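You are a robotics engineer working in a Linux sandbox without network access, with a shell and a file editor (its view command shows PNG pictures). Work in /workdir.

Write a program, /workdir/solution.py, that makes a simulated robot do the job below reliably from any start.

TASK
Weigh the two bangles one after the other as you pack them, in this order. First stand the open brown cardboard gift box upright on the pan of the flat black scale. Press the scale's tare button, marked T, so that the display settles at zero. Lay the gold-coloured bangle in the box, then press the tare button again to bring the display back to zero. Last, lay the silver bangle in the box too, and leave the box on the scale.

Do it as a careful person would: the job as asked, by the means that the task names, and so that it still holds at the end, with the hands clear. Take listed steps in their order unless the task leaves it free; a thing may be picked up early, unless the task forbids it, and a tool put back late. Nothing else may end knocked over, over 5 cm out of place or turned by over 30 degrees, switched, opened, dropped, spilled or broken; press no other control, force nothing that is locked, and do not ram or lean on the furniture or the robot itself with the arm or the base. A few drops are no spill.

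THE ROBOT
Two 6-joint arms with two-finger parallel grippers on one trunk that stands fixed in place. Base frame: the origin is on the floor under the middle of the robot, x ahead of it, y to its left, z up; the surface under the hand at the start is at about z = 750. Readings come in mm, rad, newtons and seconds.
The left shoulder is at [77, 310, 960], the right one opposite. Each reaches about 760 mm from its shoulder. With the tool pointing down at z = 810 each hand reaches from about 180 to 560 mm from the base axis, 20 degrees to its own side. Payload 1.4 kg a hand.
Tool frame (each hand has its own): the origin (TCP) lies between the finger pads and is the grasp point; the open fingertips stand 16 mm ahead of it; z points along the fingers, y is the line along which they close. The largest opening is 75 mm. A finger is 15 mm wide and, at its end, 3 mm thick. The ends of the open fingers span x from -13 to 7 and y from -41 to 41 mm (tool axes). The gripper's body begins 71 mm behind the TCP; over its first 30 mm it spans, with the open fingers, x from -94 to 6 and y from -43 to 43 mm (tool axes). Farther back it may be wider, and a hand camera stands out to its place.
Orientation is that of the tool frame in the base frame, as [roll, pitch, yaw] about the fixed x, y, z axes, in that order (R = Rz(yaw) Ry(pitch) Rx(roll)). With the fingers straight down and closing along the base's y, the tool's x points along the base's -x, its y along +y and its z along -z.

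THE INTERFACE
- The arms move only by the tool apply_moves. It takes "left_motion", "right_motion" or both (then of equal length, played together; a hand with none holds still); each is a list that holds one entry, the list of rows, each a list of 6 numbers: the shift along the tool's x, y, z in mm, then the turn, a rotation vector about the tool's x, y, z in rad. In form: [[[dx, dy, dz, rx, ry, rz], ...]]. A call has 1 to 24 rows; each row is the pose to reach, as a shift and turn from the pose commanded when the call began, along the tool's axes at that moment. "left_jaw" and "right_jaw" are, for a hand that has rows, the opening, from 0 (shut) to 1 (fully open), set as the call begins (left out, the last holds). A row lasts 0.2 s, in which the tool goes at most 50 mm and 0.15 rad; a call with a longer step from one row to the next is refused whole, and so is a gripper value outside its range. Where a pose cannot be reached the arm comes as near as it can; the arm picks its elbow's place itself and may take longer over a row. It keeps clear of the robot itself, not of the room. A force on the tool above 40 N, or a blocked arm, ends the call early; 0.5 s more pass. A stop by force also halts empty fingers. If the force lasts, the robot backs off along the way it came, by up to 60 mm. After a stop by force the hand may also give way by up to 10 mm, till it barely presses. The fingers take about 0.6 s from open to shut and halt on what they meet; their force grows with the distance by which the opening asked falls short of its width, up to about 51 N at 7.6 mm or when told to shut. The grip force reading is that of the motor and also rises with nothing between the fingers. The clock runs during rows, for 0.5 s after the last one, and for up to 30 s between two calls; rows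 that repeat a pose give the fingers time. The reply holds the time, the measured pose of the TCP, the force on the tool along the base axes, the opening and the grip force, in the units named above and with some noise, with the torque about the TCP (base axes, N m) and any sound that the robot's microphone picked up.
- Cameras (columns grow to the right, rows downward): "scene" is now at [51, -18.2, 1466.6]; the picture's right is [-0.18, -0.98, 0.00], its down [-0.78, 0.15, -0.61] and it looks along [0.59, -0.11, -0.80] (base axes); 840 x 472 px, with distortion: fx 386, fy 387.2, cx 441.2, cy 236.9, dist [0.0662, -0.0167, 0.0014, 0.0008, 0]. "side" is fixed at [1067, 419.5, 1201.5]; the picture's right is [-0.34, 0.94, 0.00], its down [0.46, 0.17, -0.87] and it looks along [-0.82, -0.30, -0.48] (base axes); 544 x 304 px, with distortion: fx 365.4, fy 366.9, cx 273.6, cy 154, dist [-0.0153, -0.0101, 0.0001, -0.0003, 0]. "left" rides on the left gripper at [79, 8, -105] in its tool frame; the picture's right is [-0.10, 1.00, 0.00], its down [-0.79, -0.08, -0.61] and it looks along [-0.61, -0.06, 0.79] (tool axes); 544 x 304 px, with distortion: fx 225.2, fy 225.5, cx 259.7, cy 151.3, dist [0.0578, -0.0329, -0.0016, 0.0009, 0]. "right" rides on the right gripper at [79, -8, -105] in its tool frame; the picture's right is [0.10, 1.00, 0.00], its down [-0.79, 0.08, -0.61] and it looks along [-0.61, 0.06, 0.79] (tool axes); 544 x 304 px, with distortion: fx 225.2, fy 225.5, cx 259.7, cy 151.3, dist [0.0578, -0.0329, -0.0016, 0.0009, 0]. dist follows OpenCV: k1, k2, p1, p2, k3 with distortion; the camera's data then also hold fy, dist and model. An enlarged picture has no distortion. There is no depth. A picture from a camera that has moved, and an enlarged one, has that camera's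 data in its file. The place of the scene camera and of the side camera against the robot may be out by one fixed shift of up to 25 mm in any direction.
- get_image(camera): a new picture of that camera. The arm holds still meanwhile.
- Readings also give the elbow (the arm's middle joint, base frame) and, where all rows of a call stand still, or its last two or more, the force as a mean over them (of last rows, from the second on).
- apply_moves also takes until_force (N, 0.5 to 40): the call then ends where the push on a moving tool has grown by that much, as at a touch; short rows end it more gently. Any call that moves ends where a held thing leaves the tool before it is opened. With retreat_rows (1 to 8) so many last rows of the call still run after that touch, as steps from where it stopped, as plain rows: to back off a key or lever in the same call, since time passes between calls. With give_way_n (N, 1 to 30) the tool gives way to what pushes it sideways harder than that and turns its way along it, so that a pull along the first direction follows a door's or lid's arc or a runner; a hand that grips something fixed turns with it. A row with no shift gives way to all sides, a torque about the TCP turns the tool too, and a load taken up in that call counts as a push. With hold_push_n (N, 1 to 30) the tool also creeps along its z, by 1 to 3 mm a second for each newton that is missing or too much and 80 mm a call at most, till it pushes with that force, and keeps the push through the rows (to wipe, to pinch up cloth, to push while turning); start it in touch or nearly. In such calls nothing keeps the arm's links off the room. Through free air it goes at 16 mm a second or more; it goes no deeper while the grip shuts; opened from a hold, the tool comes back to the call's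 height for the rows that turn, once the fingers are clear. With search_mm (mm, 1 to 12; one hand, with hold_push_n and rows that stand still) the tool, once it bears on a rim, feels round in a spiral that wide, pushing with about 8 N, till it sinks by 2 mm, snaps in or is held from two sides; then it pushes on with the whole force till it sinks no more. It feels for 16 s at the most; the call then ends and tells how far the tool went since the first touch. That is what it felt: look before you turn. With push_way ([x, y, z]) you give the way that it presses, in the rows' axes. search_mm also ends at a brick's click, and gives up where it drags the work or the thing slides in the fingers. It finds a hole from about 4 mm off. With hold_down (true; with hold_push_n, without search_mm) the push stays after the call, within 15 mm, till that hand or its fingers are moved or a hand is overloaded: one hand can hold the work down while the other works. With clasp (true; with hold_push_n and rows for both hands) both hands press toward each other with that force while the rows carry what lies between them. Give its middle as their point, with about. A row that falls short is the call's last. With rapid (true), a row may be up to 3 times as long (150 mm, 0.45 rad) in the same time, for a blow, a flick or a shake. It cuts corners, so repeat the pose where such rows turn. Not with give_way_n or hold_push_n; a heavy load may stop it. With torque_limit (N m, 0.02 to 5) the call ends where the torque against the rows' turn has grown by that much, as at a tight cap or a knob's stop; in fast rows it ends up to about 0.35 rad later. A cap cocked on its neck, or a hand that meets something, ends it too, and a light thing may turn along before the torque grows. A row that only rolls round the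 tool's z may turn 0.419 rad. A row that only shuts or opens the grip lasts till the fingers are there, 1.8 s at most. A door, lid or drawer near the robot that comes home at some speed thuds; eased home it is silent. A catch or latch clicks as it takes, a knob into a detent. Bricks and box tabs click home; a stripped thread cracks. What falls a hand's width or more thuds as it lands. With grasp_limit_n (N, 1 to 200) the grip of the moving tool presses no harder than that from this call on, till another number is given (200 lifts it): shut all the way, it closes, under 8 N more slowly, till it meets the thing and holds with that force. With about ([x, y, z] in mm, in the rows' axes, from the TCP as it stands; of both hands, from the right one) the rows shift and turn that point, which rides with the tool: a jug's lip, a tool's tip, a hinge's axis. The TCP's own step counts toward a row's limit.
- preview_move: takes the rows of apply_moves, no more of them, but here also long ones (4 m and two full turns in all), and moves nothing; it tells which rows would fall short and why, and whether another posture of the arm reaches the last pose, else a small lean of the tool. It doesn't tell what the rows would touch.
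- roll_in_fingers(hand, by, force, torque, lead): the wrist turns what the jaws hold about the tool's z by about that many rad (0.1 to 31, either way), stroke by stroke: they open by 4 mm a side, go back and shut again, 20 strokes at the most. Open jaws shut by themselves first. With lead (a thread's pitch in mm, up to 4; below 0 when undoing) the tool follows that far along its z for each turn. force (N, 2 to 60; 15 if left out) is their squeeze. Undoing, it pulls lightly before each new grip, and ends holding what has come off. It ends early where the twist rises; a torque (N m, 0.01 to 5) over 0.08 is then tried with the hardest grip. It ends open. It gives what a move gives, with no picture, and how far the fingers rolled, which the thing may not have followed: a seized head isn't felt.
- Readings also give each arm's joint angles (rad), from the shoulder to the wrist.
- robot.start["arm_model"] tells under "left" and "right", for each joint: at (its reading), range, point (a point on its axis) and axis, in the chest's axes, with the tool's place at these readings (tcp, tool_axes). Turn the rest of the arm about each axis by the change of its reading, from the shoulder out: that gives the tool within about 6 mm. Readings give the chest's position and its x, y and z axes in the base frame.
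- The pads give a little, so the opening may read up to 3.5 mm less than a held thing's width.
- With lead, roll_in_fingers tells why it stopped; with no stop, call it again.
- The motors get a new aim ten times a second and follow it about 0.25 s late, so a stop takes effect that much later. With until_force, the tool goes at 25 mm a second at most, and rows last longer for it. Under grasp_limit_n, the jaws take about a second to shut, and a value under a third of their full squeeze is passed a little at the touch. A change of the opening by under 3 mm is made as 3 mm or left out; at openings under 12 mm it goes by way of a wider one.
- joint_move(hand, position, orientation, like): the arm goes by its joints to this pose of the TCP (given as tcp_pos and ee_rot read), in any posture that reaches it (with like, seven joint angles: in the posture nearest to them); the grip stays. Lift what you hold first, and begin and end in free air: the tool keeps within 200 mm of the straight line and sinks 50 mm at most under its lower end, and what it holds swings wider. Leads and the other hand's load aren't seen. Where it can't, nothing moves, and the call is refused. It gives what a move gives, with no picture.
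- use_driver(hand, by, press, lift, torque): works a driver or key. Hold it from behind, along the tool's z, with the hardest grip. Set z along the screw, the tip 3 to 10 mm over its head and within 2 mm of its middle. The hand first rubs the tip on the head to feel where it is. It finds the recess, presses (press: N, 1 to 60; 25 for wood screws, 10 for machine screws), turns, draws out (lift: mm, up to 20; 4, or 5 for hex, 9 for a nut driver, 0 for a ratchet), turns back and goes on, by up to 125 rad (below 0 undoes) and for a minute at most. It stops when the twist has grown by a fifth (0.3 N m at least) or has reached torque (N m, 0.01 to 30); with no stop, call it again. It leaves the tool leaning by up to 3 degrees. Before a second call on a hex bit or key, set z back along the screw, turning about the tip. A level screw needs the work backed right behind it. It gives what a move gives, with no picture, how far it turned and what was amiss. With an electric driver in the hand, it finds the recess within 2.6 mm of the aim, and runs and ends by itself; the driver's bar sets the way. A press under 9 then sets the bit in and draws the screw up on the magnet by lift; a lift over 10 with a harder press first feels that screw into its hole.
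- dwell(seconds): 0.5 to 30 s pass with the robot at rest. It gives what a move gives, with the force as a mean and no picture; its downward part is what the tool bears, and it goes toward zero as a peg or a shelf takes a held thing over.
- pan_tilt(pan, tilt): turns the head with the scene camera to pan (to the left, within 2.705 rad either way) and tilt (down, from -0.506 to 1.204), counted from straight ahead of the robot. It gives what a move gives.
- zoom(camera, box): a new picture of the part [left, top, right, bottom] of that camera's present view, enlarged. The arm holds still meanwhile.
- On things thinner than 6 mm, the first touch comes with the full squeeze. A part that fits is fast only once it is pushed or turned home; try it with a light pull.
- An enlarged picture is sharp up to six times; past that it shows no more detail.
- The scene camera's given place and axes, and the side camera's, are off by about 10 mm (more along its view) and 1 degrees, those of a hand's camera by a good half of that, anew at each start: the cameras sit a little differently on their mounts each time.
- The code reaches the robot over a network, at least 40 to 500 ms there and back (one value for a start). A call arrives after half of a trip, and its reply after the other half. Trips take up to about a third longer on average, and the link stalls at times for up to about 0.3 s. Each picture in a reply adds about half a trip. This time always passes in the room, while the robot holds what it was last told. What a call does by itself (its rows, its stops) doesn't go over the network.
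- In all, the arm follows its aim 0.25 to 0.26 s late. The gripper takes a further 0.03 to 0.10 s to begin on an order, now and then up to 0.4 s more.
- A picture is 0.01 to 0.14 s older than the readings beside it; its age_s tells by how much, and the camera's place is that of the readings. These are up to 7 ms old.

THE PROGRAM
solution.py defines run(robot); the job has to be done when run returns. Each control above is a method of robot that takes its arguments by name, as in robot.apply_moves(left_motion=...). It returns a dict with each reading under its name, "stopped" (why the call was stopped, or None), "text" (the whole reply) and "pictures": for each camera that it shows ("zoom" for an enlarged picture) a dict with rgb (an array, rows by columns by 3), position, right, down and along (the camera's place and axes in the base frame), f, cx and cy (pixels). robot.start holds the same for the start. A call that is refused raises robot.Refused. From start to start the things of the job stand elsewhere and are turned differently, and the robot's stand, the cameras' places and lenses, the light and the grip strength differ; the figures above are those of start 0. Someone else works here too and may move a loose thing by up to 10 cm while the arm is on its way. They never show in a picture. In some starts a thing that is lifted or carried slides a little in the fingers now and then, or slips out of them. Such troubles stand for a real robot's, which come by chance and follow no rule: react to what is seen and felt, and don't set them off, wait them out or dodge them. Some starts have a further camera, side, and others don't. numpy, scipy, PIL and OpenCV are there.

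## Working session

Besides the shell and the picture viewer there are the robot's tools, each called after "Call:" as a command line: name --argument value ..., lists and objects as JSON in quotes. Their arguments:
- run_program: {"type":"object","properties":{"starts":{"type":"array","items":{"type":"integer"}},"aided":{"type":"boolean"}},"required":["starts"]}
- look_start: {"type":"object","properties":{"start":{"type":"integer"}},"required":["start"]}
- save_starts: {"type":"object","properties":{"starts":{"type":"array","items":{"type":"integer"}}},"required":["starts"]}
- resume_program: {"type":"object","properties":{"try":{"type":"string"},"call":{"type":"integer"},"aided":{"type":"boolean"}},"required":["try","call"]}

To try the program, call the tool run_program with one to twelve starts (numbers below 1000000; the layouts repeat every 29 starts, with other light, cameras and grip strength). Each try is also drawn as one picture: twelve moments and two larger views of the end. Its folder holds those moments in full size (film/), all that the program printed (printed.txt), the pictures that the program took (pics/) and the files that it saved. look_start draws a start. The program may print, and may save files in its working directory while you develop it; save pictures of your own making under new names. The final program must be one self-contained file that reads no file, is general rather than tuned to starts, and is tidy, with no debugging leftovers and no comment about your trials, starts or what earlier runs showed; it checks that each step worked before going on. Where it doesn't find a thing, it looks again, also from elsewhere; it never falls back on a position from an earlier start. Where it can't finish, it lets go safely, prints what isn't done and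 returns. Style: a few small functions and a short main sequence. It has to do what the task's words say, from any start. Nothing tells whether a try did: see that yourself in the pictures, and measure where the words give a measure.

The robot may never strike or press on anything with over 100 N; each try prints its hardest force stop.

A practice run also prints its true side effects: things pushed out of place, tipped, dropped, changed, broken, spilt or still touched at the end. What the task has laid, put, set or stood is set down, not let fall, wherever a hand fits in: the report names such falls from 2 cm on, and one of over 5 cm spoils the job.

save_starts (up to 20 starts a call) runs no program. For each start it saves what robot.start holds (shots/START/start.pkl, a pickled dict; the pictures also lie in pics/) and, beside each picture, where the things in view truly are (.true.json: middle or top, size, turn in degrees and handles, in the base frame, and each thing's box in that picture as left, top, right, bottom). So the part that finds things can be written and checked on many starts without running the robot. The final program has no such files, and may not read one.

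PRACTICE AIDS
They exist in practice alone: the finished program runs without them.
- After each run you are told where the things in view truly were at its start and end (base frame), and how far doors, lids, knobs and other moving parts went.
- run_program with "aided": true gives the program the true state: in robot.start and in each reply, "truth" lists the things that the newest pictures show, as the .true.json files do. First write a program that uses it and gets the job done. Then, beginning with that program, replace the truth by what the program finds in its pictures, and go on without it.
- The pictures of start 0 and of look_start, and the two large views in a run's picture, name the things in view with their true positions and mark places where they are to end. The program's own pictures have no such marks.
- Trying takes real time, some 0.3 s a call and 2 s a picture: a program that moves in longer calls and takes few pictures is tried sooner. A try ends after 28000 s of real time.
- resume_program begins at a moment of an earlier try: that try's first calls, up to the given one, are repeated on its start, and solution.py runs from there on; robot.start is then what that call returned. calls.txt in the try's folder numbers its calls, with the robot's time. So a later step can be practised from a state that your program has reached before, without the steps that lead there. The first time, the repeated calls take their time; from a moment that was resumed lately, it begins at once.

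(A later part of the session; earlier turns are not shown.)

```bash
cd /workdir && cat build.sh && wc -l src/* && cat src/10_geom.py src/20_vision.py
```

```text
#!/bin/sh
cd /workdir; if [ "$1" = final ]; then cat src/[0-9]*.py > solution.py; else cat src/[0-9]*.py debug.py > solution.py; fi; python3 -m py_compile solution.py && wc -l solution.py
   81 src/10_geom.py
  267 src/20_vision.py
  288 src/30_arm.py
  107 src/40_plan.py
  137 src/50_job.py
  880 total
"""Weigh two bangles into a gift box on a kitchen scale, taring after the box and after the first bangle.

Things are found by fitting their outlines to pictures: roughly with the head camera, then closely
with the camera of the hand that works, relative to that hand's own fingertips.
"""
from collections import namedtuple

import cv2
import numpy as np
from scipy.ndimage import gaussian_filter1d, maximum_filter
from scipy.spatial.transform import Rotation

X, Y, Z = np.eye(3)
DOWN = np.diag([-1.0, 1.0, -1.0])

# Sizes in mm. Each thing's own frame lies in the middle of its underside, the scale's on its top.
TABLE_Z, SCALE_HEIGHT = 750.0, 18.0
BOX_HALF, BOX_HEIGHT, BOX_WALL = 45.0, 28.0, 1.5
RING_RADIUS, RING_TUBE = 33.1, 2.5
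PAN = np.array([0.0, 18.0, 0.0])
DISPLAY = np.array([0.0, -85.0, 0.0])
BUTTON = np.array([55.0, -85.0, 3.0])
TIP = np.array([1.0, 0.0, 16.0])
FULL_OPENING = 75.0


class Trouble(Exception):
    """A step of the job could not be done."""


def rot(vector):
    return cv2.Rodrigues(np.asarray(vector, float))[0]


def rotvec(matrix):
    return Rotation.from_matrix(matrix).as_rotvec()


def unit(v):
    return v / np.maximum(np.linalg.norm(v, axis=-1, keepdims=True), 1e-9)


def flat(v):
    return v * [1, 1, 0]


def heading(v):
    return np.arctan2(v[1], v[0])


def levelling(up):
    """The least turn that brings the direction `up` to the vertical."""
    return rot(unit(np.cross(up, Z)) * np.arccos(np.clip(up[2], -1, 1)))


class Pose(namedtuple("Pose", "p R")):
    """A place and an orientation. `a @ b` chains poses, `a(points)` maps points out of a's frame."""

    def __call__(self, points):
        return np.asarray(points, float) @ self.R.T + self.p

    def __matmul__(self, other):
        return Pose(self(other.p), self.R @ other.R)

    def inverse(self):
        return Pose(-self.R.T @ self.p, self.R.T)

    def moved(self, shift):
        return Pose(self.p + shift, self.R)

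    def turned(self, turn, about):
        return Pose(about + turn @ (self.p - about), turn @ self.R)

    def tilt(self):
        return np.arccos(np.clip(abs(self.R[2, 2]), 0, 1))


def upright(place, yaw=0.0):
    return Pose(np.asarray(place, float), rot(yaw * Z))


# ---------------------------------------------------------------- outlines of the things

def polyline(corners, spacing, weight=1.0, sense=1):
    """Rows (point, tangent, weight, sense) along an edge that is brighter on its right (1), left (-1) or either (0)."""
    corners, rows = np.asarray(corners, float), []
    for a, b in zip(corners, corners[1:]):
        n = max(1, int(np.linalg.norm(b - a) / spacing))
        rows += [np.r_[a + (b - a) * (k + 0.5) / n, unit(b - a), weight, sense] for k in range(n)]
    return np.array(rows)


def rectangle(half_x, half_y):
    return np.array([[half_x, -half_y, 0], [half_x, half_y, 0], [-half_x, half_y, 0],
                     [-half_x, -half_y, 0], [half_x, -half_y, 0]])


def box_outline(eye):
    """Three edges of each wall: the top and the foot of the face that is seen from `eye`, and the rim's other edge."""
    inner, edges = BOX_HALF - BOX_WALL, [[], [], []]
    for out in (X, Y, -X, -Y):
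        outside = eye @ out > BOX_HALF
        ends = np.outer([1, -1] if outside else [-1, 1], np.cross(Z, out) * (inner - 3))
        face, back = (BOX_HALF, inner) if outside else (inner, BOX_HALF)
        foot = polyline(ends + out * face, 5, 0.5, 0 if outside else -1)
        if not outside:
            foot[:, 2] = BOX_WALL
            through = foot[:, :3] + (eye - foot[:, :3]) * (BOX_HEIGHT - BOX_WALL) / (eye[2] - BOX_WALL)
            foot[:, 6] *= np.abs(through[:, :2]).max(axis=1) < inner - 2
        edges[0].append(polyline(ends + out * face + BOX_HEIGHT * Z, 5))
        edges[1].append(polyline(ends + out * back + BOX_HEIGHT * Z, 5, 0.5, -1))
        edges[2].append(foot)
    return np.vstack(sum(edges, []))


def scale_outline(eye):
    """The rounded plate, the display and the stem and bar of the T."""
    arc = np.linspace(0, np.pi / 2, 4)
    corners = [[sx * 65 + 20 * np.cos(a + k * np.pi / 2), sy * 90 + 20 * np.sin(a + k * np.pi / 2), 0]
               for k, (sx, sy) in enumerate([(1, 1), (-1, 1), (-1, -1), (1, -1)]) for a in arc]
    plate = polyline(corners + corners[:1], 9)
    facing = np.sum(np.cross(plate[:, 3:6], Z) * (eye - plate[:, :3]), axis=1) > 0
    plate[:, 2] = np.where(facing, -3.5, -0.5)
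    plate[facing, 6] = 0.1
    letter = [[[-1, -4, 0], [-1, 2, 0]], [[1, 2, 0], [1, -4, 0]], [[-3.5, 4.6, 0], [3.5, 4.6, 0]]]
    return np.vstack([plate, polyline(DISPLAY + rectangle(30.3, 12.2)[::-1], 4)]
                     + [polyline(BUTTON + stroke, 1.9, 2.0) for stroke in letter])


def ring_outline(eye):
    """The middle line of a bangle's tube."""
    a = np.linspace(0, 2 * np.pi, 61)
    return polyline(np.c_[RING_RADIUS * np.cos(a), RING_RADIUS * np.sin(a), np.full(61, RING_TUBE)], 10)


def finger_outline(eye):
    """The edges round the tips of the open fingers, in the tool's frame, as the hand's camera sees them."""
    edge = np.array([[-24, 0.5, -6], [-4.7, 0.3, 16], [7, 0.3, 16], [7, 2.9, 16], [7, 6.4, -4]])
    edge += Y * FULL_OPENING / 2
    return np.vstack([polyline(edge[::-1], 1.2), polyline(edge * [1, -1, 1], 1.2)])


def finger_solids(opening):
    """Convex pieces that enclose the fingers and the gripper's body with a little to spare, in the tool's frame."""
    cuts = [[[x, y, z] for x in (back, 8) for y in (-1, thick)]
            for z, back, thick in ((17, -6, 4), (-18, -37, 11), (-70, -95, 31))]
    pieces = [np.array(a + b) + Y * opening / 2 for a, b in zip(cuts, cuts[1:])]
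    body = np.array([[x, y, z] for x in (-95, 8) for y in (-45, 45) for z in (-68, -90)])
    return pieces + [piece * [1, -1, 1] for piece in pieces] + [body]


# tint: weights of log red, green and blue in which the thing stands out; tube: half width of a ridge, 0 for edges;
# level: height of its main outline; turns: the yaws at which it looks different; contrast: the least step that counts.
Kind = namedtuple("Kind", "name outline tint tube level size turns contrast")
GREY = (0.4, 0.4, 0.2)
BOX = Kind("box", box_outline, GREY, 0, BOX_HEIGHT, 70, np.radians(np.arange(0, 90, 6)), 0.10)
SCALE = Kind("scale", scale_outline, GREY, 0, 0, 140, np.radians(np.arange(0, 360, 5)), 0.25)
GOLD = Kind("gold bangle", ring_outline, (0.6, 0, -1.0), RING_TUBE, RING_TUBE, 45, [0.0], 0.12)
SILVER = Kind("silver bangle", ring_outline, (-0.8, 0, 1.0), RING_TUBE, RING_TUBE, 45, [0.0], 0.10)
FINGERS = Kind("fingers", finger_outline, GREY, 0, 0, 50, [0.0], 0.12)


# ---------------------------------------------------------------- pictures

def sample(image, at, outside=np.nan):
    at = at.astype(np.float32)
    return cv2.remap(image, at[..., 0], at[..., 1], cv2.INTER_LINEAR,
                     borderMode=cv2.BORDER_CONSTANT, borderValue=(outside,) * 3)


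def camera_pose(picture):
    axes = np.c_[picture["right"], picture["down"], picture["along"]]
    return Pose(np.array(picture["position"], float), Rotation.from_matrix(axes).as_matrix())


class View:
    """An undistorted picture with its camera. What the fingers hide is blanked to NaN."""

    def __init__(self, picture, camera=None):
        self.camera = camera or camera_pose(picture)
        self.f, self.centre = picture["f"], np.array([picture["cx"], picture["cy"]])
        self.logs = np.log(cv2.GaussianBlur(picture["rgb"].astype(np.float32), (0, 0), 0.6) + 8)

    def project(self, points):
        q = self.camera.inverse()(points)
        return self.f * q[..., :2] / np.maximum(q[..., 2:], 1) + self.centre

    def blank(self, solid):
        mask = np.zeros(self.logs.shape[:2], np.uint8)
        cv2.fillConvexPoly(mask, cv2.convexHull(self.project(solid).astype(np.int32)), 1)
        self.logs[mask > 0] = np.nan

    def channel(self, tint):
        return self.logs @ np.array(tint, np.float32)

    def plan(self, tint, frame, half_x, half_y, step):
        """The x-y plane of `frame` as seen square on, with x along the columns and y along the rows."""
        x, y = np.meshgrid(np.arange(-half_x, half_x + step / 2, step), np.arange(-half_y, half_y + step / 2, step))
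        at = self.project(frame(np.dstack([x, y, 0 * x])))
        pixels = step * self.f / np.linalg.norm(frame.p - self.camera.p)
        image = self.channel(tint)
        return sample(cv2.GaussianBlur(image, (0, 0), 0.35 * pixels) if pixels > 1.5 else image, at)


# ---------------------------------------------------------------- finding things

Fit = namedtuple("Fit", "pose match seen")


def edge_offsets(view, image, kind, pose, reach):
    """How far the picture's edges lie beside the outline at `pose`, looking `reach` mm to either side."""
    rows = kind.outline(pose.inverse()(view.camera.p))
    points, tangents = pose(rows[:, :3]), rows[:, 3:6] @ pose.R.T
    at = view.project(points)
    across = unit(view.project(points + 0.1 * tangents) - at)[:, ::-1] * [-1, 1]
    mm = view.camera.inverse()(points)[:, 2] / view.f
    step = 0.25
    offsets = np.arange(-reach - 6, reach + 6 + step / 2, step)
    lines = at[:, None] + across[:, None] * (offsets / mm[:, None])[..., None]
    beside = across[:, None, ::-1] * [1, -1] * (0.8 / mm)[:, None, None]
    profile = (sample(image, lines - beside) + sample(image, lines) + sample(image, lines + beside)) / 3
    blur = max(0.3, reach / 10, 0.5 * np.median(mm), 0.4 * kind.tube)
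    gap = int(round(1.5 * (kind.tube or blur) / step))
    if kind.tube:
        ground = np.median(np.nan_to_num(profile, nan=np.nanmedian(image[::8, ::8])), axis=1, keepdims=True)
        profile = 3 * kind.contrast * np.tanh(np.maximum(profile - ground, -kind.contrast) / (3 * kind.contrast))
    profile = gaussian_filter1d(profile, blur / step, axis=1, truncate=2)
    before, after = np.roll(profile, gap, axis=1), np.roll(profile, -gap, axis=1)
    response = profile - np.maximum(before, after) if kind.tube else after - before
    seen = np.isfinite(response[:, len(offsets) // 2])
    response = np.nan_to_num(np.where(rows[:, 7:], response * rows[:, 7:], np.abs(response)))
    peaks = (response >= np.roll(response, 1, axis=1)) & (response >= np.roll(response, -1, axis=1))
    votes = response
    if kind is BOX:
        shading = np.minimum(np.roll(response, 3 * gap, axis=1), np.roll(response, -3 * gap, axis=1))
        response = np.maximum(response - np.maximum(shading, 0), 0)
        votes = np.tanh(response / (2 * kind.contrast))
        together = maximum_filter(votes * (rows[:, 6:7] > 0), (1, 5)).reshape(3, -1, len(offsets)).mean(axis=0)
        votes = votes * np.tile(together, (3, 1)) ** 2
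    best = np.argmax(peaks * (np.abs(offsets) <= reach) * votes * np.exp(-0.7 * (offsets / reach) ** 2), axis=1)
    strength = response[np.arange(len(best)), best] * (np.abs(offsets[best]) <= reach)
    return points, across, mm, offsets[best], np.clip(strength / kind.contrast, 0, 1.5) * seen, rows[:, 6], seen


def refine(view, kind, start, reaches=(8, 8, 5, 5, 3, 3, 2, 1.5, 1.5), slack=(30, 30, 15, 0.08, 0.08, 0.3)):
    """Fits the outline to the picture in all six freedoms; `slack` is how far each is expected to be off."""
    image, pose = view.channel(kind.tint), start
    prior = np.diag(1 / np.array(slack, float))
    for reach in reaches:
        points, across, mm, offset, strength, weight, seen = edge_offsets(view, image, kind, pose, reach)
        rays = view.camera.inverse()(points)
        normal = np.c_[across, -np.sum(across * rays[:, :2], axis=1) / rays[:, 2]] @ view.camera.R.T
        slope = np.c_[normal, np.cross(points - pose.p, normal)]
        drift = np.r_[start.p - pose.p, rotvec(start.R @ pose.R.T)]
        change = np.zeros(6)
        for scatter in (0.6 * reach, 0.35 * reach, 0.25 * reach, 0.2 * reach):
            w = np.sqrt(weight * strength) / (1 + ((offset - slope @ change) / scatter) ** 2) / (2 * scatter)
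            change = np.linalg.lstsq(np.r_[slope * w[:, None], prior], np.r_[offset * w, prior @ drift], rcond=None)[0]
        pose = Pose(pose.p + change[:3], rot(change[3:]) @ pose.R)
    hit = np.minimum(strength, 1) * (np.abs(offset - slope @ change) < np.maximum(0.8, 0.7 * mm))
    return Fit(pose, (hit @ weight) / max(seen @ weight, 1e-6), (seen @ weight) / weight.sum())


def candidates(view, kind, around, radius, turns, count):
    """The likeliest level poses within `radius` of a place, by sliding the outline over a plan of that height."""
    step = 2.0 if kind is not SCALE else 3.0
    margin, half = int(1.2 * kind.size / step) + 1, int(radius / step)
    centre = around + kind.level * Z
    extent = (margin + half) * step
    plan = view.plan(kind.tint, upright(centre), extent, extent, step)
    plan = cv2.GaussianBlur(plan, (5, 5), 0.7)
    shifted = lambda dx, dy: np.roll(plan, (-int(round(dy)), -int(round(dx))), axis=(0, 1))
    maps = []
    for a in np.arange(16) * np.pi / 8:
        gap = 2.6 if kind.tube else 1.3
        ahead, behind = shifted(gap * np.cos(a), gap * np.sin(a)), shifted(-gap * np.cos(a), -gap * np.sin(a))
        value = plan - np.maximum(ahead, behind) if kind.tube else ahead - behind
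        value = np.abs(value) if kind is BOX else value
        maps.append(np.nan_to_num(np.tanh(value / (2.5 * kind.contrast)), nan=0.15))
    rows = kind.outline(1e4 * Z)
    rows = rows[(np.abs(rows[:, 2] - kind.level) < 1) & (rows[:, 7] > 0)]
    best, choice = np.full((2 * half + 1,) * 2, -np.inf), np.zeros((2 * half + 1,) * 2 + (2,))
    height = view.camera.p[2] - centre[2]
    for size in (0.97, 1, 1.03) if height > 450 else (0.86, 0.93, 1, 1.07, 1.15):
        for yaw in turns:
            cells = np.round(upright(0 * Z, yaw)(rows[:, :3])[:, :2] * size / step).astype(int) + margin
            ways = np.round((np.arctan2(-rows[:, 3], rows[:, 4]) + yaw) * 8 / np.pi).astype(int) % 16
            score = sum(maps[k][y:y + 2 * half + 1, x:x + 2 * half + 1] for (x, y), k in zip(cells, ways))
            choice[score > best] = size, yaw
            best = np.maximum(best, score)
    peaks = np.argwhere(best == maximum_filter(best, 9))
    poses = []
    for y, x in sorted(peaks, key=lambda cell: -best[tuple(cell)])[:count]:
        size, yaw = choice[y, x]
        place = centre + step * np.array([x - half, y - half, 0])
        poses.append(upright(view.camera.p + (place - view.camera.p) / size - kind.level * Z, yaw))
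    return poses


def merit(fit):
    return fit.match * min(1, 0.4 + fit.seen)


def locate(view, kind, around, radius, turns, count=5):
    """The best fit of that kind of thing near a place, at about that place's height."""
    def rank(fit):
        return merit(fit) - max(0, abs(fit.pose.p[2] - around[2]) - 25) / 50 - max(0, fit.pose.tilt() - 0.3)

    starts = candidates(view, kind, around, radius, turns, count)
    best = max((refine(view, kind, start) for start in starts), key=rank)
    for _ in range(2):
        if best.match < 0.93:
            start = upright(best.pose.p, heading(best.pose.R[:, 0]))
            nearby = [refine(view, kind, start.moved(rot(k * np.pi / 4 * Z) @ start.R[:, 0] * 11)) for k in range(8)]
            best = max([best, refine(view, kind, best.pose)] + nearby, key=rank)
    return best._replace(match=best.match + rank(best) - merit(best))


def find(view, kind, expected, radius):
    """Tries the expected pose first, and searches round it if the thing isn't plainly there."""
    fit = refine(view, kind, expected)
    if fit.match > 0.9 and fit.seen > 0.5:
        return fit
    turns = heading(expected.R[:, 0]) + np.radians([-8, -4, 0, 4, 8]) if kind is SCALE else kind.turns
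    return max(fit, locate(view, kind, expected.p, radius, turns), key=merit)


def believable(fit):
    return fit.match > 0.58 and fit.seen > 0.35


def shows_zero(view, scale):
    """Whether the display reads nought: True, False, or None if it can't be read."""
    plan = view.plan(GREY, scale @ upright(DISPLAY), 28, 11, 0.25)[::-1]
    if not np.isfinite(plan).all():
        return None
    ink = cv2.morphologyEx(plan, cv2.MORPH_BLACKHAT, np.ones((21, 21)))
    ink = ink / np.maximum(cv2.dilate(ink, np.ones((89, 41))), 0.3)
    outlines, links = cv2.findContours((ink > 0.5).astype(np.uint8), cv2.RETR_CCOMP, cv2.CHAIN_APPROX_SIMPLE)
    boxes = [cv2.boundingRect(outline) for outline in outlines]
    glyphs = sorted((box[0], k) for k, box in enumerate(boxes) if links[0, k, 3] < 0 and box[3] > 30)
    if len(glyphs) < 2:
        return None
    first = glyphs[0][1]
    holes = [box[3] for k, box in enumerate(boxes) if links[0, k, 3] == first]
    return len(glyphs) == 2 and max(holes, default=0) > 0.55 * boxes[first][3]
```

```bash
cd /workdir && cat src/30_arm.py src/40_plan.py
```

```text
# ---------------------------------------------------------------- arms and cameras

JOINTS = [0, 1, 3, 4, 5, 6]
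HAND_HULL = np.array([[x, y, z] for x in (-94, 6) for y in (-46, 46) for z in (-71, -110)]
                     + [[x, y, z] for x in (62, 100) for y in (-25, 25) for z in (-88, -128)], float)
SHELF_FRONT, SHELF_TOP = 165.0, 915.0


def pointing(facing, pitch=0.0, roll=0.0):
    """Fingers down with the camera looking along `facing`; pitch leans them that way, roll toward the tool's y."""
    return rot(facing * Z) @ rot(roll * X) @ rot(-pitch * Y) @ DOWN


def enlarged(robot, name, picture, camera, points):
    """An enlarged picture of the part of a camera's view that holds these points."""
    q = camera.inverse()(points)
    at = picture["f"] * q[:, :2] / np.maximum(q[:, 2:], 20) + [picture["cx"], picture["cy"]]
    frame = np.array(picture["rgb"].shape[1::-1], float)
    low, high = np.clip(at.min(axis=0), 0, frame), np.clip(at.max(axis=0), 0, frame)
    size = frame * np.clip(np.max((high - low) / frame), 1 / 6, 1)
    corner = np.clip((low + high - size) / 2, 0, frame - size)
    return robot.zoom(camera=name, box=[int(v) for v in np.r_[corner, corner + size]])["pictures"]["zoom"]


def backed(tool, distance):
    return tool @ upright(-distance * Z)


def between(start, goal, stride, turning):
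    """Poses on the straight way to the goal, at most `stride` mm and `turning` rad apart."""
    turn = rotvec(goal.R @ start.R.T)
    n = int(max(np.linalg.norm(goal.p - start.p) / stride, np.linalg.norm(turn) / turning)) + 1
    return [Pose(start.p + (goal.p - start.p) * k / n, rot(turn * k / n) @ start.R) for k in range(1, n + 1)]


def apart(a, b):
    """How far two poses are from each other, in mm; a degree counts as one."""
    return max(np.linalg.norm(a.p - b.p), np.degrees(np.linalg.norm(rotvec(a.R.T @ b.R))))


def disc(centre, radius):
    return np.array([centre + rot(k * np.pi / 4 * Z) @ X * radius for k in range(8)])


class Hand:
    """One arm with its gripper and camera.

    `lean` is the turn from the orientation that is read to the true one, as last seen against something level.
    """

    def __init__(self, robot, side):
        self.robot, self.side = robot, side
        model, chest = robot.start["arm_model"][side], np.array(robot.start["chest position"])
        self.zero, self.limits = np.array(model["at"])[JOINTS], np.array(model["range"])[JOINTS]
        self.points, self.axes = np.array(model["point"])[JOINTS] + chest, unit(np.array(model["axis"])[JOINTS])
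        self.home = Pose(model["tcp"] + chest, Rotation.from_matrix(np.transpose(model["tool_axes"])).as_matrix())
        self.base, self.lean = flat(self.points[0]), np.eye(3)
        self.note(robot.start)
        self.command = self.read
        self.picture = robot.start["pictures"][side]
        self.mount = self.pose.inverse() @ camera_pose(self.picture)
        self.calibrated = False

    def note(self, reply):
        self.read = Pose(np.array(reply[self.side + "_tcp_pos"]),
                         Rotation.from_euler("xyz", reply[self.side + "_ee_rot"]).as_matrix())
        self.joints = np.array(reply[self.side + "_joint angles"])[JOINTS]
        self.opening, self.stopped = reply[self.side + "_width"], reply["stopped"]
        self.reach = np.linalg.norm(flat(self.read.p - self.base))
        self.force = np.array(reply[self.side + "_force"])

    @property
    def pose(self):
        return Pose(self.read.p, self.lean @ self.read.R)

    def forward(self, q):
        """Tool places, orientations and Jacobians for rows of joint angles."""
        R, t, axes, points = np.tile(np.eye(3), (len(q), 1, 1)), np.zeros((len(q), 3)), [], []
        for axis, point, angle in zip(self.axes, self.points, (q - self.zero).T):
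            axes.append(R @ axis)
            points.append(R @ point + t)
            R = R @ Rotation.from_rotvec(np.outer(angle, axis)).as_matrix()
            t = points[-1] - R @ point
        p, axes = R @ self.home.p + t, np.stack(axes, axis=1)
        swing = np.cross(axes, p[:, None] - np.stack(points, axis=1))
        return p, R @ self.home.R, np.concatenate([swing, 200 * axes], axis=2)

    def solve(self, poses):
        """Joint angles that come nearest to these poses, and by how many mm they miss."""
        p, R = np.array([pose.p for pose in poses]), self.lean.T @ np.array([pose.R for pose in poses])
        bearing = np.arctan2(*(p - self.base).T[1::-1])
        twist = (bearing - np.arctan2(R[:, 1, 1], R[:, 0, 1]) + 1.5 * np.pi) % (2 * np.pi) - np.pi
        q = np.tile([0, 0.7, 1.3, 0.9, np.pi / 2, 0], (len(p), 1))
        q[:, 0], q[:, 5] = bearing * self.axes[0, 2], twist * self.axes[0, 2]
        for _ in range(25):
            q = np.clip(q, self.limits[:, 0] + 0.03, self.limits[:, 1] - 0.03)
            q[:, 2] = np.maximum(q[:, 2], 0.45)
            at, turned, slopes = self.forward(q)
            miss = np.c_[p - at, 200 * rotvec(R @ turned.transpose(0, 2, 1))]
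            change = np.linalg.solve(slopes @ slopes.transpose(0, 2, 1) + 30 * np.eye(6), slopes @ miss[..., None])[..., 0]
            solved, q = q, q + change / np.maximum(1, np.abs(change).max(axis=1, keepdims=True) / 0.4)
        return solved, np.linalg.norm(miss, axis=1)

    def strain(self, poses):
        """A cost for each pose: 0 if easy, more near the arm's limits, infinite if out of reach or in the way."""
        q, miss = self.solve(poses)
        room = np.minimum(q - self.limits[:, 0], self.limits[:, 1] - q)[:, [0, 1, 3, 4, 5]].min(axis=1)
        hull = np.array([pose(HAND_HULL) for pose in poses])
        shelf = np.maximum(hull[..., 0] - SHELF_FRONT, hull[..., 2] - SHELF_TOP).min(axis=1)
        table = hull[..., 2].min(axis=1) - TABLE_Z - SCALE_HEIGHT
        cost = (40 * np.maximum(0, 0.85 - q[:, 2]) + 60 * np.maximum(0, 0.2 - room)
                + 0.5 * np.maximum(0, 40 - shelf) + np.maximum(0, 20 - table))
        return np.where((miss < 1) & (shelf > 0) & (table > -12), cost, np.inf)

    def dead_band(self):
        """How far each joint lags behind its command when it moves; the shoulder's grows with its load."""
        return np.radians([0.2, self.reach / 540, 0.48, 0.3, 0.3, 0.25])

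    def commands(self, poses):
        """What to command for the tool to come to these poses: each joint is led by its dead band."""
        q, _ = self.solve([self.pose] + poses)
        slopes, band = self.forward(q)[2], self.dead_band()
        gap = np.r_[self.command.p - self.read.p, 200 * rotvec(self.command.R @ self.read.R.T)]
        lead, commands = np.clip(np.linalg.lstsq(slopes[0].T, gap, rcond=None)[0], -band, band), []
        for pose, change, slope in zip(poses, np.diff(q, axis=0), slopes[1:]):
            lead = np.clip(lead + 10 * change, -band, band)
            shift, turn = np.split(lead @ slope, 2)
            commands.append(Pose(pose.p + shift, rot(turn / 200) @ self.lean.T @ pose.R))
        return commands

    def play(self, poses, opening=None, **options):
        """Runs through the poses, a row each."""
        commands, last = [], self.command
        for command in self.commands(poses):
            commands += between(last, command, 45, 0.14)
            last = command
        if opening is not None:
            options[self.side + "_jaw"] = opening / FULL_OPENING
        while commands:
            part, commands = commands[:24], commands[24:]
            rows = [np.r_[step.p, rotvec(step.R)].tolist() for step in (self.command.inverse() @ pose for pose in part)]
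            self.note(self.robot.apply_moves(**{self.side + "_motion": [rows]}, **options))
            self.command = self.read if self.stopped else part[-1]
            if self.stopped:
                raise Trouble(f"the {self.side} arm was stopped: {self.stopped}")

    def go(self, goal, stride=20.0):
        """A straight move with `stride` mm to a row."""
        self.play(between(self.pose, goal, stride, 0.08))

    def touch_down(self, goal, push=3.0):
        """Lowers the tool step by step through the goal until it presses with about `push` N.

        Returns how far above the goal that was.
        """
        start, give = self.pose, 2.5 + push * (self.reach / 370) ** 2
        drop = max(start.p[2] - goal.p[2], 1)
        for depth in np.arange(5, drop + give + 25, 5):
            place = start.p + flat(goal.p - start.p) * min(1, depth / drop) - depth * Z
            self.go(Pose(place, goal.R), stride=50)
            if self.pose.p[2] - place[2] > give:
                break
        return self.pose.p[2] - goal.p[2]

    def grip(self, opening, rows=3, **options):
        self.play([self.pose] * rows, opening, **options)

    def route(self, goal):
        """Poses along the way that the joints take to the goal, with the height changing evenly."""
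        share = np.linspace(0, 1, 200)
        p, R, _ = self.forward(self.joints + np.outer(share, self.solve([goal])[0][0] - self.joints))
        p += np.outer(1 - share, self.read.p - p[0])
        p[:, 2] = np.linspace(p[0, 2], p[-1, 2], len(p))
        return [Pose(place, self.lean @ turned) for place, turned in zip(p, R)]

    def follow(self, route, stride=35.0, **options):
        """Plays a finely drawn route in rows of about `stride` mm, easing in and out."""
        length = np.cumsum([0] + [max(np.linalg.norm(b.p - a.p), 380 * np.linalg.norm(rotvec(a.R.T @ b.R)))
                                  for a, b in zip(route, route[1:])])
        n = int(1.2 * length[-1] / stride) + 1
        share = np.arange(1, n + 1) / n
        marks = (share - 0.2 * np.sin(2 * np.pi * share) / (2 * np.pi)) * length[-1]
        self.play([route[k] for k in np.minimum(np.searchsorted(length, marks), len(route) - 1)], **options)

    def travel(self, goal, **options):
        """Takes the empty hand to a pose, well above the things on the way."""
        route = self.route(goal)
        places = np.array([pose.p for pose in route])
        away = np.minimum(*(np.linalg.norm(flat(places - end), axis=1) for end in places[[0, -1]]))
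        lift = np.clip(TABLE_Z + 130 - places[:, 2], 0, 0.7 * away)
        self.follow([pose.moved(up * Z) for pose, up in zip(route, lift)], **options)

    def rise(self, height):
        """Lifts the tool to that height, drawing it in a little where the arm is nearly straight."""
        inward = unit(flat(self.base - self.pose.p)) * (0.25 if self.joints[2] < 1 else 0)
        if height - self.pose.p[2] > 3:
            self.go(self.pose.moved((Z + inward) * (height - self.pose.p[2])), stride=12)

    def park(self):
        """Folds the arm away to its own side, out of the head camera's view."""
        bearing = 1.2 * np.sign(self.base[1])
        goal = Pose(self.base + rot(bearing * Z) @ X * 230 + (TABLE_Z + 250) * Z, pointing(bearing))
        if np.linalg.norm(goal.p - self.pose.p) > 30:
            self.rise(TABLE_Z + 100)
            self.travel(goal, opening=FULL_OPENING)

    def calibrate(self):
        """Finds where the camera really sits on the hand, from a picture of the open fingertips."""
        rows = finger_outline(None)
        around = np.vstack([rows[:, :3] + 14 * way for way in (X, -X, Y, -Y)])
        view = View(enlarged(self.robot, self.side, self.picture, self.mount, around), self.mount)
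        fit = max((refine(view, FINGERS, upright(depth * self.mount.R[:, 2]), (10, 10, 8, 5, 5, 3, 3, 2, 1.5, 1, 1),
                          (4, 4, 6, 0.01, 0.01, 0.01)) for depth in (0, -12, 12)), key=merit)
        if fit.match > 0.8:
            self.mount, self.calibrated = fit.pose.inverse() @ self.mount, True

    def view(self, points):
        camera = self.pose @ self.mount
        view = View(enlarged(self.robot, self.side, self.picture, camera, points), camera)
        for solid in finger_solids(self.opening):
            view.blank(self.pose(solid))
        return view

    def level(self, pose):
        """Takes a thing that was just seen to be level, and corrects `lean` by it."""
        turn = levelling(pose.R[:, 2])
        if np.linalg.norm(rotvec(turn @ self.lean)) > 0.14:
            return pose
        self.lean = turn @ self.lean
        return pose.turned(turn, self.pose.p)

    def see(self, kind, expected, radius=110, hidden=()):
        """The pose of a thing within `radius` of where it is expected, or None."""
        view = self.view(disc(expected.p + kind.level * Z, kind.size + min(radius, 60)))
        for solid in hidden:
            view.blank(solid)
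        fit = find(view, kind, expected, radius)
        return self.level(fit.pose) if believable(fit) else None


class Head:
    """The scene camera, levelled and set to the table's height by the scale once that is found."""

    def __init__(self, robot):
        self.robot, self.picture = robot, robot.start["pictures"]["scene"]
        self.lean, self.shift, self.aim = np.eye(3), np.zeros(3), None

    def turn(self, pan, tilt):
        if self.aim != (pan, tilt):
            self.robot.pan_tilt(pan=float(pan), tilt=float(tilt))
            self.aim = (pan, tilt)
        height, width = self.picture["rgb"].shape[:2]
        picture = self.robot.zoom(camera="scene", box=[0, 0, width, height])["pictures"]["zoom"]
        self.read = camera_pose(picture)
        return View(picture, self.camera)

    @property
    def camera(self):
        return Pose(self.read.p + self.shift, self.lean @ self.read.R)

    def view(self, points):
        return View(enlarged(self.robot, "scene", self.picture, self.camera, points), self.camera)

    def see(self, kind, expected, radius):
        fit = find(self.view(disc(expected.p + kind.level * Z, kind.size + radius)), kind, expected, radius)
        return fit.pose if believable(fit) else None

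    def search(self, kind, heights, near):
        """Looks over the table for a thing, turning the head to other sides if need be."""
        pan = round(heading(near), 1)
        for aim in ((pan, 0.95), (pan + 0.7, 1.05), (pan - 0.7, 1.05)):
            view = self.turn(*aim)
            fits = [refine(view, kind, start) for z in heights
                    for start in candidates(view, kind, np.array([480.0, 150.0, z]), 620, kind.turns, 8)]
            for fit in sorted(fits, key=merit, reverse=True)[:4]:
                pose = self.see(kind, fit.pose, 25) if fit.match > 0.25 else None
                if pose is not None:
                    return pose
        raise Trouble(f"the {kind.name} is nowhere to be seen")

    def level(self, scale):
        turn = levelling(scale.R[:, 2])
        scale = scale.turned(turn, self.camera.p)
        shift = (TABLE_Z + SCALE_HEIGHT - scale.p[2]) * Z
        self.lean, self.shift = turn @ self.lean, self.shift + shift
        return scale.moved(shift)


# ---------------------------------------------------------------- grasps and where to set things down

# side: the thing's middle lies toward the tool's +y (1) or -y (-1); pitch: the fingers' lean along the wall they pinch.
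Hold = namedtuple("Hold", "side pitch")
BOX_HOLDS = [Hold(side, np.radians(pitch)) for side in (1, -1) for pitch in range(0, 40, 5)]
RING_HOLDS = [Hold(1, 0), Hold(-1, 0)]
PINCH_OPENING = 24.0

# A pose for the tool with its cost, and the pose of the thing that it takes or sets down there.
Option = namedtuple("Option", "cost tool thing")


def pinch(kind, hold, facing=0.0, roll=0.0):
    """The tool's pose in a thing's frame when the fingers straddle its wall; a roll leans them toward its middle."""
    R = pointing(0, hold.pitch, hold.side * roll)
    if kind is BOX:
        low = (PINCH_OPENING / 2 + 3) * np.sin(roll) + 6 * np.sin(hold.pitch)
        tip = np.array([0, -hold.side * (BOX_HALF - BOX_WALL / 2 - 8 * np.tan(roll)), low + max(3, 8 - 12 * roll)])
    else:
        tip = np.array([0, -hold.side * RING_RADIUS, 0])
    return upright(0 * Z, facing) @ Pose(tip - R @ TIP, R)


def tipped(thing, grasp, degrees):
    """The tool's pose that brings what it holds to `thing`, but with the far side still raised by so many degrees."""
    tool = thing @ grasp
    return tool.turned(rot(np.cross(unit(flat(thing.p - tool(TIP))), Z) * np.radians(degrees)), tool(TIP))


def cheapest(hand, options, turning=0.0):
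    """The best option with the arm's strain added, and `turning` for each degree that the hand would have to turn."""
    turns = rotvec(np.array([option.tool.R for option in options]) @ hand.pose.R.T)
    costs = (hand.strain([option.tool for option in options]) + [option.cost for option in options]
             + turning * np.degrees(np.linalg.norm(turns, axis=1)))
    return options[np.argmin(costs)]._replace(cost=costs.min())


def choose(hand, options):
    option = cheapest(hand, options, turning=0.1)
    if option.cost == np.inf:
        raise Trouble(f"it is out of the {hand.side} arm's reach")
    return option


def box_picks(box, hold):
    return [Option(0.3 * degrees + 3 * (degrees > 0), box @ pinch(BOX, hold, wall * np.pi / 2, np.radians(degrees)), box)
            for wall in range(4) for degrees in range(0, 55, 5)]


def box_settings(scale, grasp, packer):
    """Ways to stand the box on the pan; they favour a corner toward the arm that is to pack it."""
    toward = flat(packer.base - scale(PAN))
    stretch = np.clip((np.linalg.norm(toward) - 480) / 60, 0, 1)
    options = []
    for yaw in np.radians(np.arange(0, 360, 7.5)):
        box = upright(scale(PAN) + 6 * stretch * unit(toward), yaw)
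        skew = np.degrees(abs((yaw - heading(toward)) % (np.pi / 2) - np.pi / 4))
        options += [Option(0.3 * stretch * skew + 0.8 * degrees, tipped(box, grasp, degrees), box)
                    for degrees in (0, 5, 10, 15)]
    return options


def ring_picks(ring, hold, others):
    """Ways round a bangle; they favour room for the outer finger from the `others`, each (kind, pose)."""
    options = []
    for facing in np.radians(np.arange(0, 360, 10)):
        tool = ring @ pinch(GOLD, hold, facing)
        finger = tool([[x, -hold.side * (PINCH_OPENING / 2 + 4), 16] for x in (7, -5, -18)])
        gaps = [50.0]
        for kind, pose in others:
            at = np.abs(pose.inverse()(finger)[:, :2])
            gaps.append(np.min((at - (85, 110)).max(axis=1) if kind is SCALE else np.linalg.norm(at, axis=1) - 37))
        options.append(Option(2 * max(0, 15 - min(gaps)), tool, ring))
    return options


def ring_settings(box, grasp):
    """Ways to lay a bangle in the box; it lies a little off the middle, to leave room for the outer finger."""
    options = []
    for yaw in np.radians(np.arange(0, 360, 10)):
        for degrees in range(0, 21, 4):
            ring = upright(BOX_WALL * Z, yaw)
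            finger = tipped(ring, grasp, degrees)([[x, y, -10] for x in (7, -28) for y in (-10, 10)])
            both = np.vstack([finger, disc(ring.p, RING_RADIUS + RING_TUBE)])[:, :2]
            shift = np.clip(-(both.min(axis=0) + both.max(axis=0)) / 2, -4, 4)
            ring = box @ ring.moved(np.r_[shift, 0])
            options.append(Option(1.5 * (np.ptp(both, axis=0).max() - 78) + 0.4 * degrees, tipped(ring, grasp, degrees), ring))
    return options


def presses(scale):
    """Ways to set the shut fingertips on the tare button."""
    return [Option(pitch, Pose(scale(BUTTON) - R @ TIP, R), scale)
            for facing in np.radians(np.arange(0, 360, 15)) for pitch in (0, 10, 20)
            for R in [pointing(facing, np.radians(pitch))]]


def plan_transfer(hands, kind, picks, settings):
    """The hand and hold for which both the pick and the setting down are easiest."""
    plans = [(cheapest(hand, picks(hold)).cost + cheapest(hand, settings(pinch(kind, hold))).cost + 8 * hold.pitch, hand, hold)
             for hand in hands for hold in (BOX_HOLDS if kind is BOX else RING_HOLDS)]
    cost, hand, hold = min(plans, key=lambda plan: plan[0])
    if cost == np.inf:
        raise Trouble(f"the {kind.name} is out of reach")
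    return hand, hold
```

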